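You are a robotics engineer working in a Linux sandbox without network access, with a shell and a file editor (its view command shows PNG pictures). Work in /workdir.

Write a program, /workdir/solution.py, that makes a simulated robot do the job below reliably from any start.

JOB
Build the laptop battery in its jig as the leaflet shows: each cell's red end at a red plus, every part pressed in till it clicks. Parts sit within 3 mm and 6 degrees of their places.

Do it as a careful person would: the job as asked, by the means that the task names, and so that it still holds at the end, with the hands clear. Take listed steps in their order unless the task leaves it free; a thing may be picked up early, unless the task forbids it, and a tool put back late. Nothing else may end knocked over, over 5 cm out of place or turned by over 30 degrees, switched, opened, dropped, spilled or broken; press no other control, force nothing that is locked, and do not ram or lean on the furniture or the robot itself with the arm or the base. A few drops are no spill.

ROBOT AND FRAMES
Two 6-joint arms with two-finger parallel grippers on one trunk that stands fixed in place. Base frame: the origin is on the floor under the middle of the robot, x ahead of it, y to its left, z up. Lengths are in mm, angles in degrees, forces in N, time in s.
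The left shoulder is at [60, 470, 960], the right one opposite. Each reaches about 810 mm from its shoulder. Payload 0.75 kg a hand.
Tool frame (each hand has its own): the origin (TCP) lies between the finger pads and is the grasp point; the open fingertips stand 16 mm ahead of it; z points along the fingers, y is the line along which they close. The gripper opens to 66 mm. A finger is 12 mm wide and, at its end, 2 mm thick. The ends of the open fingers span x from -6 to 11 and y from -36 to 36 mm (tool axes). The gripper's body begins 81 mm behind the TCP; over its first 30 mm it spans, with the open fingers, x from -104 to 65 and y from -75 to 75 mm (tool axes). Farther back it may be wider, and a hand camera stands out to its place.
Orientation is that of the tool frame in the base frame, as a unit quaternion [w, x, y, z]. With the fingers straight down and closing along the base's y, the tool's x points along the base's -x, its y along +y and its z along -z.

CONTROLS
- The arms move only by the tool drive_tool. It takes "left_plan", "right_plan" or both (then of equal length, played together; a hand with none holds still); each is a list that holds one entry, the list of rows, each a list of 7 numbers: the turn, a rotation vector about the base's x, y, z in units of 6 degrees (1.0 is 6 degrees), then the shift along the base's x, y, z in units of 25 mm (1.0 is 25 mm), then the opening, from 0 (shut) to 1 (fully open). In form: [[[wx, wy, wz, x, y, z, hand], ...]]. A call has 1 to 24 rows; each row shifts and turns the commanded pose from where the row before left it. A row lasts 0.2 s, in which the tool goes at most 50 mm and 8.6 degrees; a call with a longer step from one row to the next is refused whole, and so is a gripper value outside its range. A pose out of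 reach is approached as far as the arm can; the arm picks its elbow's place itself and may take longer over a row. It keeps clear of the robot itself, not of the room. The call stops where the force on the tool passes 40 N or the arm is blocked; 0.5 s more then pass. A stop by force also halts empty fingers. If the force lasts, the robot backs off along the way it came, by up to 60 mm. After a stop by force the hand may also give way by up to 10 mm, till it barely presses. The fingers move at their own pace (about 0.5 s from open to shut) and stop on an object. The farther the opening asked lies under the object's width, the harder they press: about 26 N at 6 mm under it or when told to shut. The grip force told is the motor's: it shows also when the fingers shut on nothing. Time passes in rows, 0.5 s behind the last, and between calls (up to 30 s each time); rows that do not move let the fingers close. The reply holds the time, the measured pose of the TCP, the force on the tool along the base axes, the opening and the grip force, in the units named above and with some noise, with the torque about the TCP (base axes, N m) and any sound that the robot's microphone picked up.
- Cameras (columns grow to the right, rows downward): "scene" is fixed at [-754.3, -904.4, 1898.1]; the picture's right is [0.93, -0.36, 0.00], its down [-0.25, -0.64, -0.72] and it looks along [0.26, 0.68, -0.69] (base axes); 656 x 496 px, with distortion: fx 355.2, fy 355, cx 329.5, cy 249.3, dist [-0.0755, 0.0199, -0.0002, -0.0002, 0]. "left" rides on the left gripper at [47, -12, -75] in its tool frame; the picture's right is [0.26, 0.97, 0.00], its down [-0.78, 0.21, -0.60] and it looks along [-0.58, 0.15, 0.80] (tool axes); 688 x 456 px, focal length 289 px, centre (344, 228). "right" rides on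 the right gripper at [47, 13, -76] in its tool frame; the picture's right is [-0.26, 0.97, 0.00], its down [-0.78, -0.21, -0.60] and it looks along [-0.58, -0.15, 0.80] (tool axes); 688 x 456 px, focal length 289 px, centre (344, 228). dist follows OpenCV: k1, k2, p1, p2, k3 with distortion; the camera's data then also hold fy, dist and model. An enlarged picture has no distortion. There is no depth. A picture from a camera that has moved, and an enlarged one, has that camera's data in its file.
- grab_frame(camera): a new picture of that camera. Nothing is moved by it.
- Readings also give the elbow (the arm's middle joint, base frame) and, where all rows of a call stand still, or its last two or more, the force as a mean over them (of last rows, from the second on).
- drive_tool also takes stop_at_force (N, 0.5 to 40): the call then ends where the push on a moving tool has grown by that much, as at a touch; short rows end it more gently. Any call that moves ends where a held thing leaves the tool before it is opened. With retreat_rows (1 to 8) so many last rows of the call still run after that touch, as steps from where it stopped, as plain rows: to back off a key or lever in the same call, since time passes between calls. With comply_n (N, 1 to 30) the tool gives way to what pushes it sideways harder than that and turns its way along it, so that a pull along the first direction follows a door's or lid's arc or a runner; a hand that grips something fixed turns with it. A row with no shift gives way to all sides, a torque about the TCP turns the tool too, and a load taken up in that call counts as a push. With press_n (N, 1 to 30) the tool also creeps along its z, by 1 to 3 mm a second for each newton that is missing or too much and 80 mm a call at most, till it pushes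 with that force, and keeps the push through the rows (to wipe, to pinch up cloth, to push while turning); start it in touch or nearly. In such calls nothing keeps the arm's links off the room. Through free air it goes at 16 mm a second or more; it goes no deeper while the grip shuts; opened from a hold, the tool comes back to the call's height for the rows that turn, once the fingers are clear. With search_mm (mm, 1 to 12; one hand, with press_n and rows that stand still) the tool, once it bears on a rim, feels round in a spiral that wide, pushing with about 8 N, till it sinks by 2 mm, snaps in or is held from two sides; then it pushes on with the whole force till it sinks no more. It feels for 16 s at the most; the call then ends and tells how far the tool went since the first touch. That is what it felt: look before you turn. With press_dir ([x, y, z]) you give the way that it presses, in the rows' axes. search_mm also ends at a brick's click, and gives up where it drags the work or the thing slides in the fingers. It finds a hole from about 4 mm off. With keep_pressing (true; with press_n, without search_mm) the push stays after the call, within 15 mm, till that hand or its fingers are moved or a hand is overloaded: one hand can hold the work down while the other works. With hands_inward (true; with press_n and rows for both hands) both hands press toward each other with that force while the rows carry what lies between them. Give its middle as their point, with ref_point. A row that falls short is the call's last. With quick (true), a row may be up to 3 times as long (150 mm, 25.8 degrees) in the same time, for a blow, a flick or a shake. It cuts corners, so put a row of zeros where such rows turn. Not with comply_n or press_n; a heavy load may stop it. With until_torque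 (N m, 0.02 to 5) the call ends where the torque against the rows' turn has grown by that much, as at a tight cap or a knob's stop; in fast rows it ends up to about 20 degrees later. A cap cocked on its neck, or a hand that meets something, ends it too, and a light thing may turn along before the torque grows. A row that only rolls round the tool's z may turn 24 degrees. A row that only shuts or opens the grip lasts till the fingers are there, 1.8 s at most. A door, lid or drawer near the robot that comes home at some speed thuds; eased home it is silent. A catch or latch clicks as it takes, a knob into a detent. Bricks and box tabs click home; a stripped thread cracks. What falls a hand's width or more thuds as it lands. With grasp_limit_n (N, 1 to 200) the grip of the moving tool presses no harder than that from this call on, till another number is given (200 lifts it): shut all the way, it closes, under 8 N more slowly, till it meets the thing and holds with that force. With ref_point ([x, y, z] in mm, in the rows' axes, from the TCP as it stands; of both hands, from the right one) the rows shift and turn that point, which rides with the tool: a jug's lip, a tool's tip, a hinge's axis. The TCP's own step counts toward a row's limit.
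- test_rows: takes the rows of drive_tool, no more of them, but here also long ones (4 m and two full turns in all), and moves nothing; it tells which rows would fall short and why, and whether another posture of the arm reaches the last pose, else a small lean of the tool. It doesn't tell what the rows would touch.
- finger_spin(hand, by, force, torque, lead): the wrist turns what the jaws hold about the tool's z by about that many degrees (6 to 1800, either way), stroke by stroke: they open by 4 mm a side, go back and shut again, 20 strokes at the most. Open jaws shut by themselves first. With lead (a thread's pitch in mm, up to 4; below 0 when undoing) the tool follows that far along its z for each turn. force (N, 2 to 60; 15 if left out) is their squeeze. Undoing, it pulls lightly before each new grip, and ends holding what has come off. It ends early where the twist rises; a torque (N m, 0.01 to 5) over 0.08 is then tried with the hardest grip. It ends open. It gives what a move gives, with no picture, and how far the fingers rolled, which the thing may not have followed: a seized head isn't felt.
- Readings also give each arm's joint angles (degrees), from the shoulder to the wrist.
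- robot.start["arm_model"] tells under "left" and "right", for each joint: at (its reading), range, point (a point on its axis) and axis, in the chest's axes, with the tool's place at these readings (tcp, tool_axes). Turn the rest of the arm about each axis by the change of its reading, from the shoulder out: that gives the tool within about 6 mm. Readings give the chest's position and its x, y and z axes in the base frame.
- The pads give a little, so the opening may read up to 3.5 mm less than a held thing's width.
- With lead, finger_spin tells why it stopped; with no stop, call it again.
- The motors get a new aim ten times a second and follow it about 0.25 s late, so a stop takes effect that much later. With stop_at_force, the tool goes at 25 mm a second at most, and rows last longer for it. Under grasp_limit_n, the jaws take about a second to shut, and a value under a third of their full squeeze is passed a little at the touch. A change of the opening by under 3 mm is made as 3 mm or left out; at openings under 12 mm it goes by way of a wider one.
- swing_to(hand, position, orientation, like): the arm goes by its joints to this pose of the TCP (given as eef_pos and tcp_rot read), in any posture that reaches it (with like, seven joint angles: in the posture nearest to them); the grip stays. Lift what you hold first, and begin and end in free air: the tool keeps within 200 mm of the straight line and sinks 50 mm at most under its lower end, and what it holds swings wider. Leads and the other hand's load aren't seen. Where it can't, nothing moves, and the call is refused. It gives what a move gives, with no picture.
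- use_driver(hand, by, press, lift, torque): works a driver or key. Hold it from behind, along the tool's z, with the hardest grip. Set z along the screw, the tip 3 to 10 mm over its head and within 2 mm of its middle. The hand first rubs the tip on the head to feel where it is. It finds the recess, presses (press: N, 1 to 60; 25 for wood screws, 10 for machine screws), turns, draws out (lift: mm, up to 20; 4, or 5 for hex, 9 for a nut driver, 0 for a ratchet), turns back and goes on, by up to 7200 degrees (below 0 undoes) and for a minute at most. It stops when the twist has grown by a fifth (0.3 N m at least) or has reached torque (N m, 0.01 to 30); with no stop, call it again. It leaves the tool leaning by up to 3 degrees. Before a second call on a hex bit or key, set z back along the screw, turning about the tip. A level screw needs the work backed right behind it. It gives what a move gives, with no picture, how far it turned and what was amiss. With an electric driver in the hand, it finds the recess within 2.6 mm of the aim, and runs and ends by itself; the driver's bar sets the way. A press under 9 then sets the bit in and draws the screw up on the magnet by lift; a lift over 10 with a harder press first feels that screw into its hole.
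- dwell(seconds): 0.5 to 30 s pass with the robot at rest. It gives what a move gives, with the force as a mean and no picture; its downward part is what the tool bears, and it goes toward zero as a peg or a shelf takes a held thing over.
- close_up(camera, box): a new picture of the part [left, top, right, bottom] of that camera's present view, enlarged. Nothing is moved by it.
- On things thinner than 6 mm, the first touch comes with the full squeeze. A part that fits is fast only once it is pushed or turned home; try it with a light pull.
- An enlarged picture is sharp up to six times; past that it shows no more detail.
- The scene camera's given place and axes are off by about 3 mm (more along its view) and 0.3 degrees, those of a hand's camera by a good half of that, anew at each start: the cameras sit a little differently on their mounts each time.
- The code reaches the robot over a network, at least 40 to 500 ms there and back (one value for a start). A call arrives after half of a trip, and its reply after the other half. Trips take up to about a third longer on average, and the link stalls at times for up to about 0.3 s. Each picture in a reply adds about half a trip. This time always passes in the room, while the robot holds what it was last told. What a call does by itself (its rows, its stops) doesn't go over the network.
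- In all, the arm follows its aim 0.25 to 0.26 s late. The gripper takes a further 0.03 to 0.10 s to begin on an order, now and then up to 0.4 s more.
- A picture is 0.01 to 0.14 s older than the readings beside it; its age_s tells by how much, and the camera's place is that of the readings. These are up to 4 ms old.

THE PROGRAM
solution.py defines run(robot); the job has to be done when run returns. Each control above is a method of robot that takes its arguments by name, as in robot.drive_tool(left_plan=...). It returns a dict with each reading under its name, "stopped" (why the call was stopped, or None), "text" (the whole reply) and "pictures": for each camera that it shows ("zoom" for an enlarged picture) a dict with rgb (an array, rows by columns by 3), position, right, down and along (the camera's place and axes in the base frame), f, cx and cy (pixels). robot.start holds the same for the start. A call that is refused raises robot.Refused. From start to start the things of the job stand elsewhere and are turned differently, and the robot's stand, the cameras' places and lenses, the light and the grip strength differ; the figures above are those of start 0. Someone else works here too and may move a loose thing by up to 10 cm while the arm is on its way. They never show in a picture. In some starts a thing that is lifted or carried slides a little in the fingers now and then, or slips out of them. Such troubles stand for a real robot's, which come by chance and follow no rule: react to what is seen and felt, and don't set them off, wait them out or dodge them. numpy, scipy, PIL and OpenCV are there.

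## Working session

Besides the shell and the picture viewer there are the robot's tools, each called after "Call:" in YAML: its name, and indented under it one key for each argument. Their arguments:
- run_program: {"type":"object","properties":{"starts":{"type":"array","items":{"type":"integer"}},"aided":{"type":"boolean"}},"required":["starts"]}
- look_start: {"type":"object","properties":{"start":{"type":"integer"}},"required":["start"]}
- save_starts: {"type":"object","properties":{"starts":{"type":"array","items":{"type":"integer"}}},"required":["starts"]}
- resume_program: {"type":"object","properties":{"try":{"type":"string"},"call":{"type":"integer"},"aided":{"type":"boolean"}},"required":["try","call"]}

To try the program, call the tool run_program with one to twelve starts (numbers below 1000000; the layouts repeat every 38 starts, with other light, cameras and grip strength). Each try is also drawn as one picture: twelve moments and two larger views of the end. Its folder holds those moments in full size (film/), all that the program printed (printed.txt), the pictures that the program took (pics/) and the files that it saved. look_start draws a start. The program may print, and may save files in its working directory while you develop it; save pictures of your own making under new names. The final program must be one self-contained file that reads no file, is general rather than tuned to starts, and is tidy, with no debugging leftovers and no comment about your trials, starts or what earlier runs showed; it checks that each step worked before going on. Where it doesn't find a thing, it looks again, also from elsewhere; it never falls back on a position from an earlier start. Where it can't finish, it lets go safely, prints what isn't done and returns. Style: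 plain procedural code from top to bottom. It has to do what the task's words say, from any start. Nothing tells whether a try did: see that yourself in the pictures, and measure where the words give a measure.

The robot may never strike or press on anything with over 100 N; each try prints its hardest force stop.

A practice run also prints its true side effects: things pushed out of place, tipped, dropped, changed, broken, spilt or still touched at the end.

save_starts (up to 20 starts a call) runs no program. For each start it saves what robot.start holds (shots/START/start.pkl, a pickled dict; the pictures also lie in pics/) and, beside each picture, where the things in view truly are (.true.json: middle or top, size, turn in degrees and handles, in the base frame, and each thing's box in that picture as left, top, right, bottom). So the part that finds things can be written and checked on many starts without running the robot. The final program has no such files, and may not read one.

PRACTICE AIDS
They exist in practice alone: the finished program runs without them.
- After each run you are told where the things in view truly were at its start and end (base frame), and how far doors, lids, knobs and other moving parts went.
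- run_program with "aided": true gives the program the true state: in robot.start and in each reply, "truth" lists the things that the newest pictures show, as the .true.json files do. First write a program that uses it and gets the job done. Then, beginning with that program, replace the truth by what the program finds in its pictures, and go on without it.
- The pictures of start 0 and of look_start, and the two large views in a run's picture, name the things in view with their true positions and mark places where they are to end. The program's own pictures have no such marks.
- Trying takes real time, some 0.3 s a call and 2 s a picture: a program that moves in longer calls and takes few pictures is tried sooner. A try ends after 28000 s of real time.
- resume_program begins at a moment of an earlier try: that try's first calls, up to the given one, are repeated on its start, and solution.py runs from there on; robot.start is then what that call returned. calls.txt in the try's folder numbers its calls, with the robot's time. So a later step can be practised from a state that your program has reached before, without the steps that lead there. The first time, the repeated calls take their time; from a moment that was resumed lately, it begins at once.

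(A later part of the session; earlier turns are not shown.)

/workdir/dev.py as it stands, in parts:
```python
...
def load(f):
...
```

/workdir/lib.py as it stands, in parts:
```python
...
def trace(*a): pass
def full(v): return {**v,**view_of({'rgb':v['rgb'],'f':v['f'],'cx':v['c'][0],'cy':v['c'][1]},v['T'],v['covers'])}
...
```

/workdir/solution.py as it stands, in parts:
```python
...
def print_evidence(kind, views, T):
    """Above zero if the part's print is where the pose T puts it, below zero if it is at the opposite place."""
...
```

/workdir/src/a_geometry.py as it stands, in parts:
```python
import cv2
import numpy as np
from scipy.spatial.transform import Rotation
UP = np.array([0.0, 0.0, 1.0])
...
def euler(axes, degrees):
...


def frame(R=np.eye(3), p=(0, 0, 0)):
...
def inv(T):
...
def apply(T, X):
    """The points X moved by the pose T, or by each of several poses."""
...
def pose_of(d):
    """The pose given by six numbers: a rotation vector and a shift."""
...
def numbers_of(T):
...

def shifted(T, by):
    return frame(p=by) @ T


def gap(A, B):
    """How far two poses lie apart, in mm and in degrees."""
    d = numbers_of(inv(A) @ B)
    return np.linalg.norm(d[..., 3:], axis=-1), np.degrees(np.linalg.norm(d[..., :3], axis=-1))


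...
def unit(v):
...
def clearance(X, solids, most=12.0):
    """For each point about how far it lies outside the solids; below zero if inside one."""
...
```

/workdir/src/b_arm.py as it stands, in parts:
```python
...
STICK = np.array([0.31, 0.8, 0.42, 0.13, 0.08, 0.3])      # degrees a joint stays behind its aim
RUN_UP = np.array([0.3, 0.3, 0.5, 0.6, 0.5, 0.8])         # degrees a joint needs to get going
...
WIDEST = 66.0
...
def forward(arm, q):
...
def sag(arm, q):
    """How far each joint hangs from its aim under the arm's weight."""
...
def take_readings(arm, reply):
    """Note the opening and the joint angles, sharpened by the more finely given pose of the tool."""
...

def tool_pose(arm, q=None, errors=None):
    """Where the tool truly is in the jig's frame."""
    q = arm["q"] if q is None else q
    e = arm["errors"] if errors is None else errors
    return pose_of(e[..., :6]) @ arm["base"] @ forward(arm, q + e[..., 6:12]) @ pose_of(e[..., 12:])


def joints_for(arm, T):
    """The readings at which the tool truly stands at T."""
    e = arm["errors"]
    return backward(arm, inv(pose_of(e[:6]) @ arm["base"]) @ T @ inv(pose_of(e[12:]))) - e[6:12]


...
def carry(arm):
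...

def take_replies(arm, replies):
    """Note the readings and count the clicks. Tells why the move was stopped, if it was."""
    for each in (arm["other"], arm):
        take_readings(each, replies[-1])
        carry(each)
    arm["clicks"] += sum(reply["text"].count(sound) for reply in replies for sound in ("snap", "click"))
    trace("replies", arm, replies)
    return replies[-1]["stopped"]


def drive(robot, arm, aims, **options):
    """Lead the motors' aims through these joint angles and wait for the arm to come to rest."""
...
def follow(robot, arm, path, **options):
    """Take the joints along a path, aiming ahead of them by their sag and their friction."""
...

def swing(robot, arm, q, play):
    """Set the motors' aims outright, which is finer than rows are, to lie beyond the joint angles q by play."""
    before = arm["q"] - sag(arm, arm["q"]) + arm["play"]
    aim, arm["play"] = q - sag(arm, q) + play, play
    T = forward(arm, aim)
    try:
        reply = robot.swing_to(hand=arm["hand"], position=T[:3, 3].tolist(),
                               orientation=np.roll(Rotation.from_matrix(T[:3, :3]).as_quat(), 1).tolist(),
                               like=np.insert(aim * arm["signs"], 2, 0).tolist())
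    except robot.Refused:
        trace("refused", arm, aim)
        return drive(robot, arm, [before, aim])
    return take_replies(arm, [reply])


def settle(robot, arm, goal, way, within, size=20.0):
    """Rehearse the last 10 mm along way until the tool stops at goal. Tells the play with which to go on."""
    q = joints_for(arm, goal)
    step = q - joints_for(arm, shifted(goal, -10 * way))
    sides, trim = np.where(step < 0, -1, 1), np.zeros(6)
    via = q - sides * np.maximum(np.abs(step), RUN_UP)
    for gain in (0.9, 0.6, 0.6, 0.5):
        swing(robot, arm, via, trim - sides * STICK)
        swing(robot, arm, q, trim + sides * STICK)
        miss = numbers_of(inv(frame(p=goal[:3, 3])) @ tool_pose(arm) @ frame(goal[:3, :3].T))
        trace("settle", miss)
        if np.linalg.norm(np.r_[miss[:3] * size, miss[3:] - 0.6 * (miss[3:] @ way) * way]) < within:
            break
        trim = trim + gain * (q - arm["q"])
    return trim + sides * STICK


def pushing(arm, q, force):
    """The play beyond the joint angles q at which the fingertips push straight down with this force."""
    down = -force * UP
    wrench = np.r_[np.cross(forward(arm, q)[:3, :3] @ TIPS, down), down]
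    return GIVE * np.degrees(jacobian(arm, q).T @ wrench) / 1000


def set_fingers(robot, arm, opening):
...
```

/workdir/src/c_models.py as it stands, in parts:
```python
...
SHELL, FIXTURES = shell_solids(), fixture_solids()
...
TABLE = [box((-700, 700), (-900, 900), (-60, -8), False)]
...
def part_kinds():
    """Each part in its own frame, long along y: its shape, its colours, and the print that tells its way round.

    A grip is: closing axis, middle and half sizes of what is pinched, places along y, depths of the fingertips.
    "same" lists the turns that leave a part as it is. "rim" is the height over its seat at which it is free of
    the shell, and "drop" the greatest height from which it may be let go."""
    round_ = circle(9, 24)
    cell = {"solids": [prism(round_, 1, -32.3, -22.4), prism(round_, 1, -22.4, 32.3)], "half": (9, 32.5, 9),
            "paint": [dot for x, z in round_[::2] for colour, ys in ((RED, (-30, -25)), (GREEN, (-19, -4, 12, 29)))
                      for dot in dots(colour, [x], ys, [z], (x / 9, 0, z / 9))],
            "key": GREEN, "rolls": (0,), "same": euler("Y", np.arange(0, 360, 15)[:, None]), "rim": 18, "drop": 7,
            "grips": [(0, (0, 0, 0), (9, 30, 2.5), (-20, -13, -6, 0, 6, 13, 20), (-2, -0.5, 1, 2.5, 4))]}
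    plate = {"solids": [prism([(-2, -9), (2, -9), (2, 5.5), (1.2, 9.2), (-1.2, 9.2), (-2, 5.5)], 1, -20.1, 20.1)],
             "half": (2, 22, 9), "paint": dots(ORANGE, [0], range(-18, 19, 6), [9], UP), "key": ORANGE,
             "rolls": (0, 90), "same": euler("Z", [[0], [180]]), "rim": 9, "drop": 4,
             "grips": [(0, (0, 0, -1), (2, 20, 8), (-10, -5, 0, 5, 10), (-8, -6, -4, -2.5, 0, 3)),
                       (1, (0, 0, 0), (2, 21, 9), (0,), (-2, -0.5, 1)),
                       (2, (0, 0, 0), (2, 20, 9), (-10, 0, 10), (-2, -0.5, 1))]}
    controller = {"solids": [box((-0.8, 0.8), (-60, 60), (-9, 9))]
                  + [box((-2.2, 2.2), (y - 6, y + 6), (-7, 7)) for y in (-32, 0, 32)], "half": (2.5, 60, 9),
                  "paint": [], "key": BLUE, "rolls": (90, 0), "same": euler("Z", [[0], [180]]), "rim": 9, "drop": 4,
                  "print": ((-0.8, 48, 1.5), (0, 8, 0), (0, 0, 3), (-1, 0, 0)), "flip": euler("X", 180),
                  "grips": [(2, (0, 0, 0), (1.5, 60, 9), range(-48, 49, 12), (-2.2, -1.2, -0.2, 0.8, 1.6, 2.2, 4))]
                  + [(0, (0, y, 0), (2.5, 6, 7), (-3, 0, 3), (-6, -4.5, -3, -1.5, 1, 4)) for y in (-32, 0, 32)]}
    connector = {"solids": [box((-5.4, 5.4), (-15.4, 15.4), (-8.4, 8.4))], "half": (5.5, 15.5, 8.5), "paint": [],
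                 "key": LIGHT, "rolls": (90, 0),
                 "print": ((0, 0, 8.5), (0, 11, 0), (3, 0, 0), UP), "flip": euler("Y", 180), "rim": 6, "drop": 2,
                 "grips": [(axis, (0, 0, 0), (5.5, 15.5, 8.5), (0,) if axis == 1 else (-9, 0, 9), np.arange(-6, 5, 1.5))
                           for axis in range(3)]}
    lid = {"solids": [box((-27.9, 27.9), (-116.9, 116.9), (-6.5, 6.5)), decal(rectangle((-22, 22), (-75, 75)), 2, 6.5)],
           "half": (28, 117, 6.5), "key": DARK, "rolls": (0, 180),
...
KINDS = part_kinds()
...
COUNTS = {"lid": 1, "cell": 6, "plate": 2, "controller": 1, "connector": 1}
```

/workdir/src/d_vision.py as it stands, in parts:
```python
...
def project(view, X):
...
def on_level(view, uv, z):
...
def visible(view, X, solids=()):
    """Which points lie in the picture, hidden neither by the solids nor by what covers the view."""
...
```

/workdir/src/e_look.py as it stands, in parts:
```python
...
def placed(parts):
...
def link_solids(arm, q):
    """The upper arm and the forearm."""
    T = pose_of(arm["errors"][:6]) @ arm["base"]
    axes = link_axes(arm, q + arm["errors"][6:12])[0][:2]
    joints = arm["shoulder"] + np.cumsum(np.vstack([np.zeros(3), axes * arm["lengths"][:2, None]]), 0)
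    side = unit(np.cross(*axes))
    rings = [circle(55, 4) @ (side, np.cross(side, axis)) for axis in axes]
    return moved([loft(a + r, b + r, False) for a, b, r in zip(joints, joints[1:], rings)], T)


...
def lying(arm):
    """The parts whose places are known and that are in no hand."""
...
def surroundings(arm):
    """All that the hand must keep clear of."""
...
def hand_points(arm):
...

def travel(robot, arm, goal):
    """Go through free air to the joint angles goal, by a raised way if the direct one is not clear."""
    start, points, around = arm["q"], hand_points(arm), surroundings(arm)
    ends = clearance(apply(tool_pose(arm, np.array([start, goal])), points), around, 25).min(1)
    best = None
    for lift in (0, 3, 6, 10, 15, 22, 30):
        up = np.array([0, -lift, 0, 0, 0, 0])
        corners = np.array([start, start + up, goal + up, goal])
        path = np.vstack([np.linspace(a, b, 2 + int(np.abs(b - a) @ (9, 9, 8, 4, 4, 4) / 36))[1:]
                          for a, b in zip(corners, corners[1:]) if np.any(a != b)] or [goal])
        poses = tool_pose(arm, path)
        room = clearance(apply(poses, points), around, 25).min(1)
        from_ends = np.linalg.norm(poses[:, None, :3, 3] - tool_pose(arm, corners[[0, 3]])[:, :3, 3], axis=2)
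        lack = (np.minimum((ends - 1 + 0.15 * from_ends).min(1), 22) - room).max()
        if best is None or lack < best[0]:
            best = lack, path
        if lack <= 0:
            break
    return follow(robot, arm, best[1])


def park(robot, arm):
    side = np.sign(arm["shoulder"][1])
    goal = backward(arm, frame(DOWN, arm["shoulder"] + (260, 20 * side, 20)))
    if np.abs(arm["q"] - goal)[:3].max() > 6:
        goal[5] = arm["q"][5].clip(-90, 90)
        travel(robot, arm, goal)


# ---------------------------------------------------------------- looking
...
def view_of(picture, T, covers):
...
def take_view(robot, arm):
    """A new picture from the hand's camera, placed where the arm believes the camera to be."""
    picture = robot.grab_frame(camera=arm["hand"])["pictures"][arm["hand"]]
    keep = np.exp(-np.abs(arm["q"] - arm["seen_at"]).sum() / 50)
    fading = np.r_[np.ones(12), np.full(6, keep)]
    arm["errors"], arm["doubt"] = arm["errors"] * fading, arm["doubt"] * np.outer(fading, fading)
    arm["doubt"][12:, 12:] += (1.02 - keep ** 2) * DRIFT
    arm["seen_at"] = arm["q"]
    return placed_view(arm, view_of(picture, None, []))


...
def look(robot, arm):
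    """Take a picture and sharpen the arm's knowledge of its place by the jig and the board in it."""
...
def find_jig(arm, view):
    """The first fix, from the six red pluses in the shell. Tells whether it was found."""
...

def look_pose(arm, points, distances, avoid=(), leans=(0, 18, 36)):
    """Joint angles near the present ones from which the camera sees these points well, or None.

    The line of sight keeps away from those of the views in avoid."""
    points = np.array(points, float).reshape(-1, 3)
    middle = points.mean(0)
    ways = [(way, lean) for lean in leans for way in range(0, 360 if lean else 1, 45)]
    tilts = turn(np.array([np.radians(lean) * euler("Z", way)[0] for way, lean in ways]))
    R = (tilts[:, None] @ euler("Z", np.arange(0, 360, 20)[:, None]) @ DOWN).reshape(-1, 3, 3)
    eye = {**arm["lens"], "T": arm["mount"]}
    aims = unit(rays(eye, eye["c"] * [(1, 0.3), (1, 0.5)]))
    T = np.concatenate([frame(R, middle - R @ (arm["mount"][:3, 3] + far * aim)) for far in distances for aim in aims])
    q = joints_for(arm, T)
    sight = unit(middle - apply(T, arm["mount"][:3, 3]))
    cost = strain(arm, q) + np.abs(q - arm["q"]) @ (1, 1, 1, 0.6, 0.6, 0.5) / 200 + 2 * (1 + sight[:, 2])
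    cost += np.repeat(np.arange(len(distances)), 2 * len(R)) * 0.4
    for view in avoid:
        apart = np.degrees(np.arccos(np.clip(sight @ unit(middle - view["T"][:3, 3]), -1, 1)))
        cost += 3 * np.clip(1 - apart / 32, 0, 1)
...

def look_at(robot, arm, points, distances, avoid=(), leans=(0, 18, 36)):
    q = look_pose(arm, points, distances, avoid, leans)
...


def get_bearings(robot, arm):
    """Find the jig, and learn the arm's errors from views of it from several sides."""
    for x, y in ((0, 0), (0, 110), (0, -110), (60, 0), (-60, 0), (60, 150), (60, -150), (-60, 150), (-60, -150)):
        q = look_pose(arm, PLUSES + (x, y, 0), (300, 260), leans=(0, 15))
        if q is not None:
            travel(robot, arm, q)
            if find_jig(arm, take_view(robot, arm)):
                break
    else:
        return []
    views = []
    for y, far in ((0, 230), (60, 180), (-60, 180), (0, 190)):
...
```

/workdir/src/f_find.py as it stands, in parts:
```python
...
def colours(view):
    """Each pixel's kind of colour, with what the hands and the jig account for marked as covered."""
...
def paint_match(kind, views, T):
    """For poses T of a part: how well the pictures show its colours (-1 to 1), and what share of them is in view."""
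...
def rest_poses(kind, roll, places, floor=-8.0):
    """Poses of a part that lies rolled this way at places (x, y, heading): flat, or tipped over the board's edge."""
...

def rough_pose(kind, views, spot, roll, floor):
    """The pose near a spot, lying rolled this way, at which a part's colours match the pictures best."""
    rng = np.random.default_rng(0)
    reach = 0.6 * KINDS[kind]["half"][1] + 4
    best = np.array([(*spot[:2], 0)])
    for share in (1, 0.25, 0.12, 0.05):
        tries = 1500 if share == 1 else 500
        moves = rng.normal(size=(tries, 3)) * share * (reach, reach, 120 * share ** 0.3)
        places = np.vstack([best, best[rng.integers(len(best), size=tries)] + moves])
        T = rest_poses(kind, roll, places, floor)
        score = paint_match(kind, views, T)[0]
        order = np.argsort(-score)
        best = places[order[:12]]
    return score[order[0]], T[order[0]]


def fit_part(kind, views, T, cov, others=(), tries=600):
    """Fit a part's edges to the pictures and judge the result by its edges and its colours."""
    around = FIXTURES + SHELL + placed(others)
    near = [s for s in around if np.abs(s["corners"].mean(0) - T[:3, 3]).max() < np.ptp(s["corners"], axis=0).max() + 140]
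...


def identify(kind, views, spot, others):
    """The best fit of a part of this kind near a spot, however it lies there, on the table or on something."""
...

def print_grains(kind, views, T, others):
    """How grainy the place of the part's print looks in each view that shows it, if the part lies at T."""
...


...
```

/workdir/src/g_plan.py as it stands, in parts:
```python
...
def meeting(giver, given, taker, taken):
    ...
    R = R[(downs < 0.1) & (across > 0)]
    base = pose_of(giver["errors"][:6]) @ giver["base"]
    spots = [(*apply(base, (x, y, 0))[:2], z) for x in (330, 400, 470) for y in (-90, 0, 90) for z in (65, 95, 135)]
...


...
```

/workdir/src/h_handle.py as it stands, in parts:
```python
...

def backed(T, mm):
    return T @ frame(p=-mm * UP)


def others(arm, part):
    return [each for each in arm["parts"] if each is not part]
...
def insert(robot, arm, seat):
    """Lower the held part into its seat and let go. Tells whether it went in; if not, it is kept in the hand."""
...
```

```bash
cd /workdir && cp -r src src_bak1 && python - <<'E'
import re
def sub(f,a,b,n=1):
    s=open(f).read(); assert s.count(a)>=1,(f,a); open(f,'w').write(s.replace(a,b) if n==0 else s.replace(a,b,n))
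f='src/b_arm.py'
s=open(f).read()
i=s.index('def swing('); j=s.index('def pushing(')
s=s[:i]+'''def swing(robot, arm, q, play):
    """Set the motors' aims outright, which is finer than rows are, to lie beyond the joint angles q by play."""
    before, aim = arm["q"] - sag(arm, arm["q"]) + arm["play"], q - sag(arm, q) + play
    T = forward(arm, aim)
    try:
        reply = robot.swing_to(hand=arm["hand"], position=T[:3, 3].tolist(),
                               orientation=np.roll(Rotation.from_matrix(T[:3, :3]).as_quat(), 1).tolist(),
                               like=np.insert(aim * arm["signs"], 2, 0).tolist())
        stopped = take_replies(arm, [reply])
    except robot.Refused:
        trace("refused", arm, aim)
        stopped = drive(robot, arm, [before, aim])
    arm["play"] = sag(arm, arm["q"]) + (0 if stopped else aim - arm["q"])
    return stopped


def settle(robot, arm, goal, onward, within, size=20.0):
    """Rehearse the last stretch until the tool stops at goal, heading for onward. Tells the play to go on with."""
    q, way = joints_for(arm, goal), onward[:3, 3] - goal[:3, 3]
    step, way = (joints_for(arm, onward) - q) * 9 / np.linalg.norm(way), unit(way)
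    sides, trim = np.where(step < 0, -1, 1), np.zeros(6)
    via = q - sides * np.maximum(np.abs(step), RUN_UP)
    for gain in (0.9, 0.6, 0.6, 0.5):
        swing(robot, arm, via, trim - sides * STICK)
        swing(robot, arm, q, trim + sides * STICK)
        miss = numbers_of(inv(frame(p=goal[:3, 3])) @ tool_pose(arm) @ frame(goal[:3, :3].T))
        trace("settle", miss)
        if np.linalg.norm(np.r_[miss[:3] * size, miss[3:] - 0.6 * (miss[3:] @ way) * way]) < within:
            break
        trim = trim + gain * (q - arm["q"])
    return trim + sides * STICK


'''+s[j:]
s=s.replace('''def take_replies(arm, replies):
    """Note the readings and count the clicks. Tells why the move was stopped, if it was."""
    for each in (arm["other"], arm):
        take_readings(each, replies[-1])
        carry(each)
    arm["clicks"] += sum(reply["text"].count(sound) for reply in replies for sound in ("snap", "click"))
''','''def listen(arm, reply):
    """Count the clicks that were heard."""
    arm["clicks"] += len(re.findall(r"snap|click", " ".join(re.findall(r"heard.*", reply["text"]))))


def take_replies(arm, replies):
    """Note the readings and the sounds. Tells why the move was stopped, if it was."""
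    for each in (arm["other"], arm):
        take_readings(each, replies[-1])
        carry(each)
    for reply in replies:
        listen(arm, reply)
''')
s=s.replace('''def shifted(T, by):''','''def shifted(T, by):''')
open(f,'w').write(s)
sub('src/a_geometry.py','import cv2\n','import re\n\nimport cv2\n')
sub('src/a_geometry.py','''def gap(A, B):''','''def backed(T, mm):
    return T @ frame(p=-mm * UP)


def gap(A, B):''')
sub('src/c_models.py','"print": ((-0.8, 48, 1.5), (0, 8, 0), (0, 0, 3), (-1, 0, 0))','"print": ((-0.8, 44.3, 2), (0, 3.2, 0), (0, 0, 3.2), (-1, 0, 0))')
sub('src/c_models.py','"rim": 18, "drop": 7,\n','"rim": 18, "drop": 7, "tuck": 8,\n')
sub('src/c_models.py','"flip": euler("X", 180),\n','"flip": euler("X", 180), "tuck": 12,\n')
sub('src/c_models.py','''the shell, and "drop" the greatest height from which it may be let go."""''','''the shell, and "drop" the greatest height from which it may be let go. A part that fits closely lengthwise
    goes in with one end lower than the other by "tuck"."""''')

f='src/e_look.py'
s=open(f).read()
i=s.index('def travel('); j=s.index('def park(')
s=s[:i]+'''def travel(robot, arm, goal):
    """Go through free air to the joint angles goal, by a raised or drawn-back way if the direct one is not clear.

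    Tells whether the hand got there."""
    points, around, ends = hand_points(arm), surroundings(arm), np.array([arm["q"], goal])
    end_poses = tool_pose(arm, ends)
    end_room = clearance(apply(end_poses, points), around, 25).min(1)
    best = None
    for back, lift in [(back, lift) for back in (0, 70, 140) for lift in (0, 3, 6, 10, 15, 22, 30)]:
        drawn = np.clip(joints_for(arm, backed(end_poses, back)), arm["low"], arm["high"]) if back else ends
        corners = np.vstack([ends[0], drawn[0], drawn - (0, lift, 0, 0, 0, 0), drawn[1], goal])
        path = np.vstack([np.linspace(a, b, 2 + int(np.abs(b - a) @ (9, 9, 8, 4, 4, 4) / 36))[1:]
                          for a, b in zip(corners, corners[1:]) if np.any(a != b)] or [goal])
        poses = tool_pose(arm, path)
        room = clearance(apply(poses, points), around, 25).min(1)
        from_ends = np.linalg.norm(poses[:, None, :3, 3] - end_poses[:, :3, 3], axis=2)
        lack = (np.minimum((end_room - 1 + 0.15 * from_ends).min(1), 22) - room).max()
        if best is None or lack < best[0]:
            best = lack, room.min(), path
        if lack <= 0:
            break
    trace("travel", arm, best, end_room, back, lift)
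    if best[1] < min(end_room[0] - 2, end_room[1] - 2, 6):
        return False
    follow(robot, arm, best[2])
    return gap(tool_pose(arm), end_poses[1])[0] < 15


'''+s[j:]
s=s.replace('''    picture = robot.grab_frame(camera=arm["hand"])["pictures"][arm["hand"]]
''','''    reply = robot.grab_frame(camera=arm["hand"])
    listen(arm, reply)
''').replace('view_of(picture, None, [])','view_of(reply["pictures"][arm["hand"]], None, [])')
s=s.replace('''def look_pose(arm, points, distances, avoid=(), leans=(0, 18, 36)):''','''def look_pose(arm, points, distances, avoid=(), face=UP, leans=(0, 18, 36)):''')
s=s.replace('''    The line of sight keeps away from those of the views in avoid."""''','''    The line of sight keeps away from those of the views in avoid, and shows a face with this normal or its back."""''')
s=s.replace('''    cost += np.repeat(np.arange(len(distances)), 2 * len(R)) * 0.4
''','''    cost += np.repeat(np.arange(len(distances)), 2 * len(R)) * 0.4 + 12 * np.clip(0.52 - np.abs(sight @ face), 0, 1)
''')
i=s.index('def look_at('); j=s.index('def get_bearings(')
s=s[:i]+'''def look_at(robot, arm, points, distances, avoid=(), face=UP):
    """A view of these points by this arm, or None if it cannot get one."""
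    park(robot, arm["other"])
    q = look_pose(arm, points, distances, avoid, face)
    if q is None:
        return None
    if arm["opening"] < WIDEST:
        set_fingers(robot, arm, WIDEST)
    return look(robot, arm) if travel(robot, arm, q) else None


def look_from_nearer(robot, arms, points, distances, avoid=(), face=UP):
    """A view of these points by the nearer arm, else by the other one."""
    def distance(arm):
        return np.linalg.norm(apply(base_pose(arm), arm["shoulder"]) - np.mean(points, 0))

    for arm in sorted(arms, key=distance):
        view = look_at(robot, arm, points, distances, avoid, face)
        if view:
            return view
    return None


'''+s[j:]
s=s.replace('pose_of(arm["errors"][:6]) @ arm["base"]','base_pose(arm)')
s=s.replace('''        if q is not None:
            travel(robot, arm, q)
            if find_jig(arm, take_view(robot, arm)):
                break
    else:
        return []
''','''        if q is not None and travel(robot, arm, q) and find_jig(arm, take_view(robot, arm)):
            break
    else:
        return []
    if arm["other"]["doubt"][3, 3] > 1000:
        arm["other"]["errors"][:6] = arm["errors"][:6]
''')
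s=s.replace('"""Find the jig, and learn the arm\'s errors from views of it from several sides."""','"""Find the jig, and learn the arm\'s errors from views of it from several sides. Tells those views."""')
open(f,'w').write(s)
sub('src/g_plan.py','pose_of(giver["errors"][:6]) @ giver["base"]','base_pose(giver)')
sub('src/b_arm.py','''def tool_pose(arm''','''def base_pose(arm):
    return pose_of(arm["errors"][:6]) @ arm["base"]


def tool_pose(arm''')
sub('src/b_arm.py','inv(pose_of(e[:6]) @ arm["base"])','inv(base_pose(arm))')

f='src/f_find.py'
s=open(f).read()
i=s.index('def rough_pose('); j=s.index('def fit_part(')
s=s[:i]+'''def rough_pose(kind, views, spot, roll, floor):
    """The pose near a spot, lying rolled this way, at which a part's colours match the pictures best."""
    rng = np.random.default_rng(0)
    reach = 0.6 * KINDS[kind]["half"][1] + 4
    best = np.array([(*spot[:2], 0)])
    for share in (1, 0.25, 0.12, 0.06, 0.04):
        tries = 1500 if share == 1 else 500
        places = best[rng.integers(len(best), size=tries)]
        slides = rng.normal(size=(tries, 1)) * reach * (rng.random((tries, 1)) < 0.4)
        places = places + euler("Z", places[:, 2:])[:, :, 1] * slides + np.outer(rng.random(tries) < 0.2, (0, 0, 180))
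        places = np.vstack([best, places + rng.normal(size=(tries, 3)) * share * (reach, reach, 120 * share ** 0.3)])
        T = rest_poses(kind, roll, places, floor)
        score = paint_match(kind, views, T)[0]
        order = np.argsort(-score)
        best = places[order[:12]]
    return score[order[0]], T[order[0]]


'''+s[j:]
i=s.index('def print_grains(')
s=s[:i]+'''def print_evidence(kind, views, T, others):
    """Above zero if the views show print where it belongs on a part that lies at T, below zero if that place is blank."""
    middle, long, short, normal = (np.array(a, float) for a in KINDS[kind]["print"])
    u, v = np.meshgrid(*(np.linspace(-1, 1, int(4 * np.linalg.norm(a))) for a in (long, short)))
    shading = np.stack([np.ones_like(u), u, v, u * u, u * v, v * v], -1).reshape(-1, 6)
    evidence = 0.0
    for pose in T @ KINDS[kind]["same"]:
        X = apply(pose, middle + u[..., None] * long + v[..., None] * short)
        for view in views:
            sight = view["T"][:3, 3] - X.mean((0, 1))
            if (unit(sight) @ pose[:3, :3] @ normal > 0.33 and np.linalg.norm(sight) < 320
                    and visible(view, X[::3, ::3].reshape(-1, 3), FIXTURES + TABLE + SHELL + placed(others)).mean() > 0.9):
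                tone = cv2.remap(view["tone"][..., 0], project(view, X).astype(np.float32), None, cv2.INTER_LINEAR).ravel()
                grain = np.abs(tone - shading @ np.linalg.lstsq(shading, tone, rcond=None)[0]).mean() / tone.mean()
                trace("grain", kind, grain)
                evidence += np.clip(np.log(grain / 0.018 + 1e-6), -1, 2)
    return evidence


def in_zone(arm, X):
    """Which points lie over that part of the table on which the arms work."""
    x, y, _ = np.moveaxis(apply(inv(base_pose(arm)), X), -1, 0)
    return (x > 230) & (x < 690) & (np.abs(y) < 620) & (np.abs(X[..., 1]) < 540)


def well_seen(view, X):
    sight = X - view["T"][:3, 3]
    far = np.linalg.norm(sight, axis=1)
    return (far < 480) & (-sight[:, 2] > 0.5 * far)


def spots_of(arm, kind, view):
    """Places on the table where a picture shows a patch of a part's main colour, the largest first."""
    half = np.sort(KINDS[kind]["half"])
    mask = cv2.morphologyEx((colours(view) == KINDS[kind]["key"]).astype(np.uint8), cv2.MORPH_OPEN, np.ones((2, 2)))
    _, _, stats, centres = cv2.connectedComponentsWithStats(mask)
    X = on_level(view, centres[1:] - 1, 6)
    area = stats[1:, 4] * ((X - view["T"][:3, 3]) @ view["T"][:3, 2] / view["f"]) ** 2 / (4 * half[1] * half[2])
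    ok = (area > 0.05) & (area < 3.5) & well_seen(view, X) & in_zone(arm, X)
    return X[ok][np.argsort(-area[ok])]


def missing(parts):
    return [kind for kind, count in COUNTS.items() if sum(part["kind"] == kind for part in parts) < count]


def forget(parts, part):
    parts[:] = [each for each in parts if each is not part]


def note_parts(arm, views, false=()):
    """Bring the list of parts up to date with the last of these views. Tells the places that deserve a closer look.

    A part is not listed again at a place where one in false was."""
    parts, view, hints = arm["parts"], views[-1], []
    for part in lying(arm):
        paint, shown = paint_match(part["kind"], [view], part["T"])
        if not part["seated"] and paint < 0 and shown > 0.8 and well_seen(view, part["T"][None, :3, 3])[0]:
            trace("gone", part, paint)
            forget(parts, part)
    for kind in missing(parts):
        half = KINDS[kind]["half"]
        for spot in spots_of(arm, kind, view)[:8]:
            known = placed(parts + [part for part in false if part["kind"] == kind])
            if kind not in missing(parts) or clearance(spot[None], known)[0] < 3:
                continue
            earlier = [v for v in views[:-1] if visible(v, spot[None] + UP * 4)[0] and well_seen(v, spot[None])[0]]
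            found = identify(kind, earlier[-2:] + [view], spot, parts)
            trace("spot", kind, spot, found)
            if not found or found["paint"] < 0.3 or not in_zone(arm, found["T"][:3, 3]):
                continue
            core = apply(found["T"], np.outer(np.linspace(-0.9, 0.9, 15), (0, half[1], 0)))
            if found["good"] and found["shown"] > 0.8 and clearance(core, FIXTURES[1:] + known).min() > 0.4 * half.min():
                parts.append({"kind": kind, "T": found["T"], "seated": False, "cov": None})
            else:
                hints.append((kind, found["T"][:3, 3]))
    return hints
'''
open(f,'w').write(s)
E
cat > t17.py <<'E'
from lib import *
import lib
RUNS=['016_start8','017_start6','017_start9','017_start14']
NAME={'cell':'battery cell','plate':'contact plate','controller':'controller board','connector':'battery connector','lid':'battery lid'}
verbose=len(sys.argv)>1
def tr(tag,*a):
    if tag=='spot' and verbose: k,s,f=a; print('     ',k,s,f and {n:round(float(f[n]),2) for n in('paint','share','seen','shown')},f and f['T'][:3,3])
    if tag=='gone': print('   gone',a[0]['kind'],a[0]['T'][:3,3],a[1])
lib.trace=tr
for run in (sys.argv[1:] or RUNS):
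    O,truth,LOG=pickle.load(open(f'runs/{run}/log.pkl','rb')); parts=[]; V=[]; t0=time.time()
    arm={'parts':parts,'holds':None,'other':{'holds':None},'errors':np.zeros(18),'base':frame(p=-O)}
    for t,h,v in LOG:
        if t in('cal','survey'):
            V.append(full(v)); H=note_parts(arm,V)
            if verbose: print('  view',len(V),H)
    print(run,len(parts),'cpu %.1f'%(time.time()-t0))
    for p in parts:
        c=[t for t in truth if t['name']==NAME[p['kind']]]; d=[p['T'][:3,3]-(np.array(t['centre'])-O) for t in c]; i=np.argmin(np.linalg.norm(d,axis=1))
        print('  %-10s'%p['kind'],d[i],'yaw %.0f'%((np.degrees(np.arctan2(-p['T'][0,1],p['T'][1,1]))-90-c[i]['yaw']+180)%360-180),p['T'][2,:3],c[i].get('tilt'))
E
cat > t20.py <<'E'
from lib import *
import lib
KN={'controller board':'controller','battery connector':'connector','battery lid':'lid'}
G=[]
lib.trace=lambda t,*a: G.append(a[1]*100) if t=='grain' else None
for n,T,vs in pickle.load(open('inst.pkl','rb')):
    if n in KN:
        k=KN[n]; vs=[full(v) for v in vs]
        for v in vs: v['covers']=v['covers'][:-len(FIXTURES+SHELL)]
        f=identify(k,vs,T[:3,3],[]); T=f['T']; out=[]
        for P in (T,T@frame(KINDS[k]['flip'])):
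            G.clear(); e=print_evidence(k,vs,P,[]); out+=['%.1f'%e,np.array(G)]
        print(k,round(f['share'],2),*out)
E
export OMP_NUM_THREADS=1 OPENBLAS_NUM_THREADS=1; (timeout 500 python t20.py > /tmp/a.txt 2>&1 & timeout 500 python t17.py > /tmp/b.txt 2>&1; wait); cat /tmp/a.txt /tmp/b.txt
```

```text
controller 0.91 -2.0 [0.45 0.21 1.83] 4.8 [9.01 9.26 8.93]
lid 0.6 -3.0 [0.03 0.03 0.11] 2.5 [4.   4.11 4.41]
connector 0.8 0.0 [] 1.5 [7.72]
controller 0.99 -3.0 [0.28 0.35 0.32] 3.2 [5.48 3.73 6.76]
connector 0.9 -3.0 [0.05 0.05 0.12] 0.0 []
lid 0.97 -3.0 [0.31 0.12 0.1 ] 2.1 [2.87 4.29 3.68]
controller 0.97 2.8 [9.83 1.74 5.65] -1.6 [0.13 1.87 0.95]
connector 0.97 0.0 [] 1.9 [12.55]
lid 1.0 -3.0 [0.18 0.21 0.13] 3.1 [5.86 3.9  5.4 ]
controller 0.97 -3.0 [0.49 0.55 0.07] 3.4 [5.38 6.17 5.03]
connector 0.94 0.0 [] 1.9 [11.92]
lid 1.0 1.8 [3.64 4.22 2.3 ] -3.0 [0.23 0.06 0.04]
016_start8 11 cpu 10.7
  controller [ 0.29 -0.49 -0.01] yaw -0 [-0.88 -0.07  0.46] 121
  lid        [-0.5   0.04 -0.24] yaw -0 [-0.01 -0.    1.  ] 0
  connector  [-0.12  0.07  1.08] yaw 180 [-1.    0.   -0.02] 90
  plate      [ 0.2   0.5  -0.68] yaw 88 [0.09 0.02 1.  ] 0
  cell       [ 0.23  2.44 -0.69] yaw 0 [0.   0.01 1.  ] 0
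  plate      [ 0.32  0.84 -0.74] yaw 89 [-0.16  0.    0.99] 0
  cell       [0.54 0.71 0.25] yaw -3 [-0.    0.01  1.  ] 72
  cell       [-1.27  1.03 -1.27] yaw 1 [0.   0.03 1.  ] 0
  cell       [-0.33  0.45 -0.06] yaw 0 [-0.   -0.03  1.  ] 0
  cell       [-0.12 -0.19 -1.12] yaw 0 [0.   0.06 1.  ] 5
  cell       [ 0.18  1.09 -1.81] yaw 2 [0.   0.02 1.  ] 3
017_start6 11 cpu 7.0
  plate      [-0.04  0.29  0.27] yaw 90 [-0. -0.  1.] 0
  connector  [336.49   4.4    6.22] yaw 9 [-0.1  -0.01  0.99] 180
  cell       [-0.26  0.59 -0.07] yaw -0 [ 0.   -0.02  1.  ] 0
  controller [-0.2   0.15 -0.35] yaw 0 [-1.   -0.01  0.06] 90
  cell       [-0.04  0.32 -0.21] yaw -2 [-0.   -0.02  1.  ] 0
  cell       [-0.06  3.04 -0.12] yaw -0 [-0.    0.04  1.  ] 0
  lid        [-1.86 -0.49  0.52] yaw 179 [0.18 0.02 0.98] 10
  plate      [0.05 0.94 1.72] yaw 91 [-0.07 -0.02  1.  ] 0
  cell       [-1.02 -0.3  -0.83] yaw 0 [-0.   -0.01  1.  ] 77
  cell       [ 0.59  0.01 -0.94] yaw 1 [ 0.   -0.03  1.  ] 0
  cell       [ 0.05 -0.46 -1.18] yaw 0 [ 0.   -0.02  1.  ] 0
017_start9 11 cpu 28.5
  controller [-0.29 -0.35 -0.54] yaw 179 [-0.96  0.11 -0.25] 104
  plate      [ 0.28  0.42 -0.36] yaw 88 [0.05 0.02 1.  ] 0
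  plate      [-0.36  0.11 -0.53] yaw -91 [-0.07  0.    1.  ] 0
  lid        [-0.12 -0.07 -0.58] yaw -180 [ 0.01 -0.    1.  ] 0
  cell       [ 0.16  0.58 -0.44] yaw 0 [ 0. -0.  1.] 0
  connector  [ 0.34 -0.14  0.26] yaw -0 [-0.97  0.21 -0.14] 79
  cell       [ 0.56  0.99 -0.84] yaw -1 [-0.   -0.02  1.  ] 0
  cell       [ 0.35  1.87 -1.23] yaw 0 [-0.    0.01  1.  ] 0
  cell       [ 0.04 -1.42  0.24] yaw -0 [-0. -0.  1.] 0
  cell       [-0.34  0.66 -0.43] yaw -1 [ 0.   -0.02  1.  ] 0
  cell       [-1.18 -0.99 -0.23] yaw 0 [0.01 0.14 0.99] 10
017_start14 11 cpu 10.9
  cell       [ 0.24  1.34 -0.69] yaw -0 [ 0.   -0.01  1.  ] 0
  plate      [-0.2  -0.26 -0.15] yaw 90 [-0.01  0.    1.  ] 0
  lid        [-0.35  0.08 -0.48] yaw -180 [-0.  0.  1.] 0
  connector  [ 0.18 -0.17  0.36] yaw -179 [-1.    0.02  0.03] 90
  plate      [ 0.93  0.68 -0.19] yaw 88 [0.09 0.03 1.  ] 0
  controller [-0.71  0.31 -0.01] yaw -1 [-0.98  0.05  0.2 ] 101
  cell       [ 0.2  -0.51  0.4 ] yaw 1 [0.   0.02 1.  ] 0
  cell       [-0.4   0.18 -0.52] yaw 0 [0.   0.01 1.  ] 0
  cell       [ 1.33 -0.35  0.02] yaw 0 [-0.    0.01  1.  ] 0
  cell       [ 0.19 -0.38 -0.77] yaw -0 [-0.    0.02  1.  ] 0
  cell       [ 0.53  0.65 -1.23] yaw -0 [ 0.   -0.02  1.  ] 0
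```

Call:
run_program:
  starts: [7,3]
  aided: true

```text
start 7: the program ran to its end; ended at 1993 s after 811 calls; force stops 0; side effects: none; picture: runs/021_start7/film.png
truly, at the start (base frame, mm): controller board middle [300.0, -71.0, 750.0], turned 83.0 degrees; battery connector middle [289.0, -345.0, 745.0], turned -67.0 degrees; contact plate middle [328.0, -153.0, 757.0], turned -90.0 degrees; contact plate middle [328.0, -203.0, 757.0], turned -90.0 degrees; battery cell middle [285.0, 327.0, 757.0], turned -90.0 degrees; battery cell middle [368.0, 292.0, 757.0], turned 90.0 degrees; battery cell middle [418.0, 292.0, 757.0], turned -90.0 degrees; battery cell middle [269.0, 166.0, 757.0], turned -58.0 degrees; battery cell middle [368.0, 202.0, 757.0], turned -90.0 degrees; battery cell middle [418.0, 202.0, 757.0], turned -90.0 degrees; battery lid middle [492.0, 36.0, 755.0], turned -100.0 degrees; battery shell middle [377.0, 22.0, 758.0], turned -90.0 degrees; battery parts board middle [413.0, 22.0, 748.0], turned -90.0 degrees
truly, at the end (base frame, mm): battery connector middle [405.0, 21.0, 760.0], turned -89.0 degrees; battery lid middle [368.0, 21.0, 767.0], turned -90.0 degrees; yellow plug middle [563.0, -677.0, 745.0], turned -90.0 degrees
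The battery is built.

start 3: the program ran to its end; ended at 1850 s after 929 calls; force stops 0; side effects: none; picture: runs/021_start3/film.png
truly, at the start (base frame, mm): controller board middle [520.0, -414.0, 750.0], turned -161.0 degrees; battery connector middle [507.0, -341.0, 753.0], turned 42.0 degrees; contact plate middle [378.0, -303.0, 757.0], turned -90.0 degrees; contact plate middle [378.0, -353.0, 757.0], turned -90.0 degrees; battery cell middle [319.0, 207.0, 754.0], turned 113.0 degrees; battery cell middle [418.0, 142.0, 757.0], turned 90.0 degrees; battery cell middle [433.0, 240.0, 749.0], turned -113.0 degrees; battery cell middle [368.0, 52.0, 757.0], turned 90.0 degrees; battery cell middle [418.0, 52.0, 757.0], turned -90.0 degrees; battery cell middle [508.0, 39.0, 757.0], turned -27.0 degrees; battery lid middle [584.0, -177.0, 755.0], turned -65.0 degrees; battery shell middle [427.0, -128.0, 758.0], turned -90.0 degrees; battery parts board middle [463.0, -128.0, 748.0], turned -90.0 degrees
truly, at the end (base frame, mm): controller board middle [440.0, -127.0, 760.0], turned 90.0 degrees; contact plate middle [413.0, -92.0, 760.0], turned -90.0 degrees; battery cell middle [402.0, -56.0, 760.0], turned -90.0 degrees; battery cell middle [424.0, -56.0, 760.0], turned -90.0 degrees; battery lid middle [418.0, -127.0, 767.0], turned -90.0 degrees; battery shell middle [427.0, -127.0, 758.0], turned -90.0 degrees
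The battery is built.
```

View /workdir/runs/021_start3/film.png

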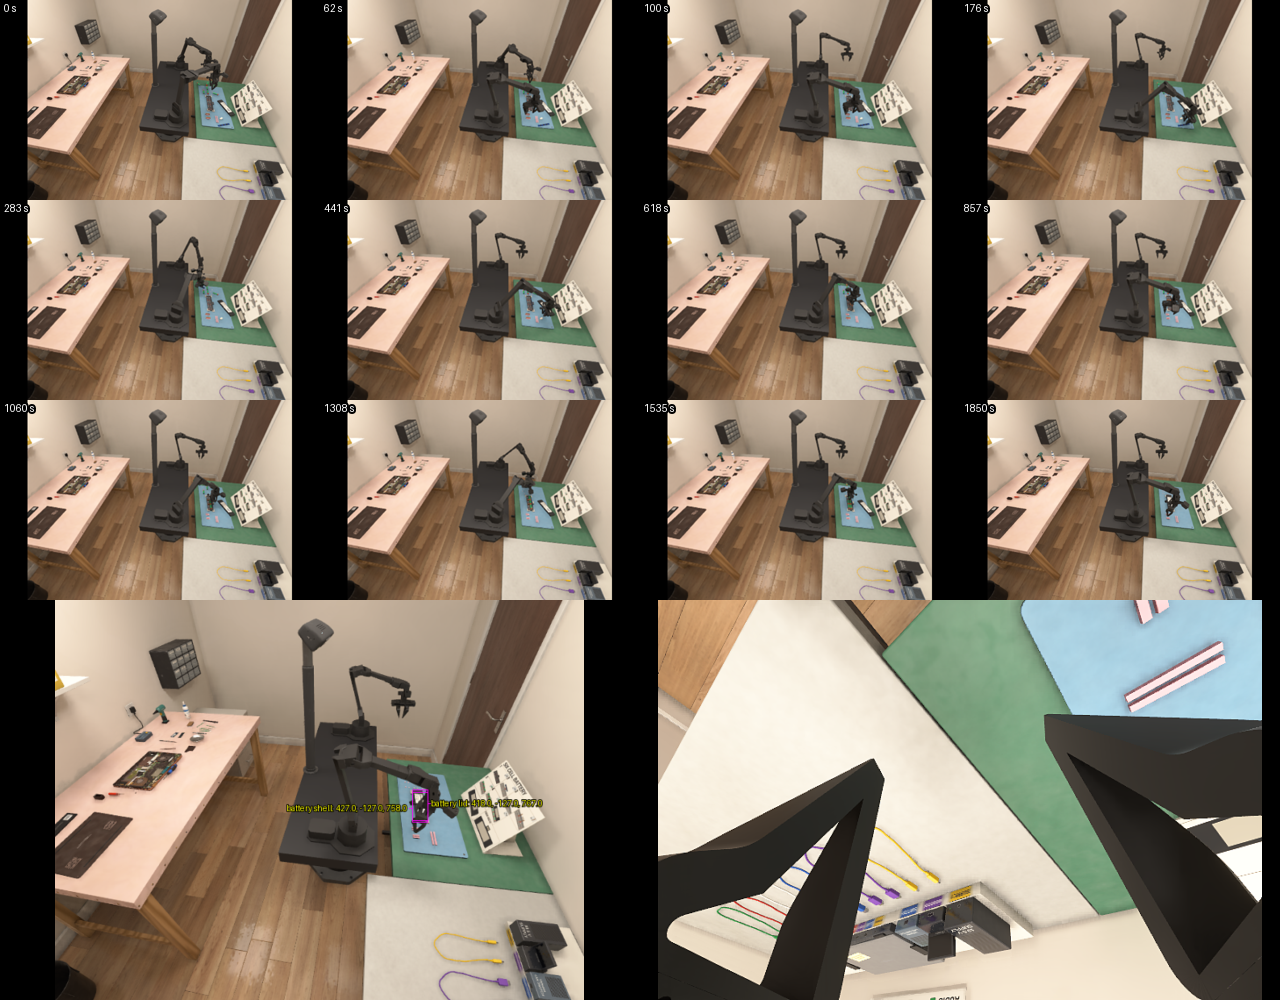

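```bash
cd /workdir; cat > sm.sh <<'E'
#!/bin/bash
# short summary of a run's trace
for d in runs/$1*; do echo "#### $d"; grep -E "=====|!!|BADLOOK|TRAVEL|GONE|missed|put down|draw|held grasp|^[0-9]+ (off|in) " $d/trace.txt | cut -c1-${2:-150}; done
E
chmod +x sm.sh; head -1 runs/021_start3/trace.txt; ./sm.sh 021_start3
```

```text
{'OPENBLAS_NUM_THREADS': '1', 'OMP_NUM_THREADS': '1'} 2
#### runs/021_start3
51 off 354.3441158106261 0 0
65   !! [] stopped in row 18 (right hand): the held thing left the tool; the commanded pose is now the measured one right [  9.66 -54.54  68.93] [ 1.5
66    held grasp share 0.29 seen 129 sur 6.6 paint -0.26/0.13 w 0.0 d [-1.09 12.93 -6.64] [-2.14  0.3   0.97] at [ 13.75 -56.22  69.09] true [37, -28,
66    held grasp share 0.38 seen 110 sur 6.9 paint -0.28/0.25 w 0.0 d [-1.77 69.34  2.9 ] [7.59 0.52 5.6 ] at [  4.64 -50.83  67.08] true [37, -28, 11
72 off 92.37483507329632 0 0
83   !! [] stopped in row 10 (right hand): the held thing left the tool; the commanded pose is now the measured one right [37.1  40.97 62.31] [2.7 3. 
84    held grasp share 0.32 seen 159 sur 5.3 paint -0.08/0.23 w 0.0 d [-1.66 11.38 -1.76] [ -5.52  -1.49 -10.07] at [22.57 26.   78.58] true [42, 8, 1
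84    held grasp share 0.41 seen 71 sur 14.7 paint 0.19/0.25 w 0.0 d [   3.51 -110.55    3.52] [ 5.3   1.53 48.3 ] at [18.86 28.96 19.33] true [42, 8,
89 off 61.65867327217672 0 0
107        look l [ -23.   20.  135.  -94.   57. -107.] share 0.91 seen 33 sur 0.3 [ 0.04 -0.04  0.04  0.38  0.26 -0.22] BADLOOK
109        look l [ -27.   24.  133.  -99.   56. -106.] share 0.96 seen 28 sur 0.2 [ 0.01 -0.04  0.05  0.46  0.14  0.  ] BADLOOK
123        look l [ -48.   48.   76.  -65.   59. -129.] share 1.00 seen 13 sur 0.4 [ 0.02 -0.03  0.02  0.23  0.08 -0.07] BADLOOK
140        look r [31. 45. 89. 61. 81. 98.] share 1.00 seen 10 sur 0.0 [ 0.  0.  0. -0.  0.  0.] BADLOOK
153 in 0.9352646617046738
161 off 1.0868741970840752 0 0
174   !! ['heard: snap'] None right [21.68  0.25 21.1 ] [ 0.5 -2.1 13.7]
179 off 2.168116457456884 1 1
179 ========= controller [22.  0. 12.] cpu 42 t 417.5
184 off 242.50469786270813 0 0
251 in 0.9054336102149471
253   !! ['heard: snap'] None right [36.92 -1.82 15.04] [3.3 1.  9.7]
259 off 0.9320830208891422 1 0
259 ========= connector [37.   0.  11.5] cpu 51 t 580.1
263 off 144.51332975951138 0 0
291 in 2.830598879909404
295   !! ['heard: snap'] None right [ -5.06 -35.16  11.88] [ 1.1 -0.2 16.8]
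301 off 2.68914992615163 1 0
323 off 0.6661251565894095 1 1
323 ========= plate [ -4.5 -35.5  12. ] cpu 59 t 675.0
327 off 262.92544912874706 0 0
353 in 6.530097420479895
368 in 5.953255806128389
380    held grasp share 0.89 seen 123 sur 2.7 paint 0.15/0.17 w 3.1 d [-0.7  20.39  0.15] [ 0.58 -0.06 -1.28] at [-4.74 36.12 18.09] true [-5, 37, 18]
380 in 10.701243142064426
391 in 1.0065282444641026
396 off 1.597880206361831 0 0
406   !! ['heard: snap'] None right [-4.45 36.3  21.77] [ 2.2  2.7 11.7]
413 off 1.6535069907732776 1 1
413 ========= plate [-4.5 35.5 12. ] cpu 73 t 813.9
421 off 251.69822122949813 0 0
451 in 1.5455410700312826
456 off 2.628324778365625 0 0
466   !! ['heard: snap'] None right [  6.03 -69.74  21.2 ] [ 0.6 -1.6 16.3]
473 off 1.324770814056939 1 1
473 ========= cell [  6.5 -71.   12. ] cpu 80 t 937.8
480 off 216.24611780777673 0 0
510 in 0.9532847380147168
518 off 1.0338088415817466 0 0
528   !! ['heard: snap'] None right [ 5.99  1.56 21.24] [-1.2 -2.1 13.9]
533 off 1.1396967439675776 1 1
533 ========= cell [ 6.5  0.  12. ] cpu 91 t 1068.9
541 off 182.37545673616293 0 0
570 in 0.9322894003707544
575 off 2.966396690455679 0 0
589   !! ['heard: snap'] None right [ 4.97 72.63 21.2 ] [ 1.5  2.5 17.5]
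594 off 1.0705641463833133 1 1
594 ========= cell [ 6.5 71.  12. ] cpu 101 t 1189.2
601 off 405.9204534401836 0 0
633    held grasp share 0.72 seen 120 sur 3.0 paint 0.62/0.78 w 17.0 d [ 0.13 -2.15 -0.23] [ 1.47  0.35 -4.96] at [-16.05 -68.22  22.69] true [-16, -7
633 in 6.892405873634729
656        look l [ -26.   46.  101.  -75.   83. -133.] share 1.00 seen 12 sur 1.2 [-0.   -0.04  0.    0.24  0.   -0.15] BADLOOK
688 in 2.221082144155517
693 off 1.2985566252120988 0 0
702   !! ['heard: snap'] None right [-16.93 -71.18  21.44] [ 1.3  0.4 10.1]
709 off 1.2572631465160975 1 1
709 ========= cell [-15.5 -71.   12. ] cpu 117 t 1426.3
717 off 407.9664824331031 0 0
743 in 1.0080017757261184
751 off 1.7447971129299713 0 0
760   !! ['heard: snap'] None right [-15.45   0.32  21.4 ] [-1.4 -1.1 13.6]
767 off 1.4412399877427196 1 1
767 ========= cell [-15.5   0.   12. ] cpu 128 t 1552.0
776 off 300.3446980659139 0 0
779        look l [-19.  32.  99. -24.  53. -70.] share 0.69 seen 35 sur 0.2 [ 0.01  0.01  0.02  0.13  0.1  -0.13] BADLOOK
799 in 0.6603219781898056
807 off 1.1782069989709096 0 0
821   !! ['heard: snap'] None right [-14.9   71.03  21.05] [-4.6 -4.3 17.5]
826 off 1.1035225705643306 1 1
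826 ========= cell [-15.5  71.   12. ] cpu 137 t 1674.7
831        look r [ 24.  37.  70.  13.  55. -17.] share 1.00 seen 17 sur 0.0 [-0.    0.    0.01 -0.03 -0.04  0.01] BADLOOK
831 off 219.02708843829106 0 0
855 in 4.206261830078539
864 in 4.075254578150244
873 in 4.339542063687915
882 in 4.104331668090661
885 put down [ 98.07 -35.13  21.78]
893 off 100.90342726436255 0 0
917 in 2.4966508079290186
921   !! ['heard: snap'] None right [ -0.22 -30.22  16.89] [-0.8 -1.5 16.9]
927 off 0.5427144352954654 1 0
927 ========= lid [ 0.   0.  18.5] cpu 152 t 1840.0
```

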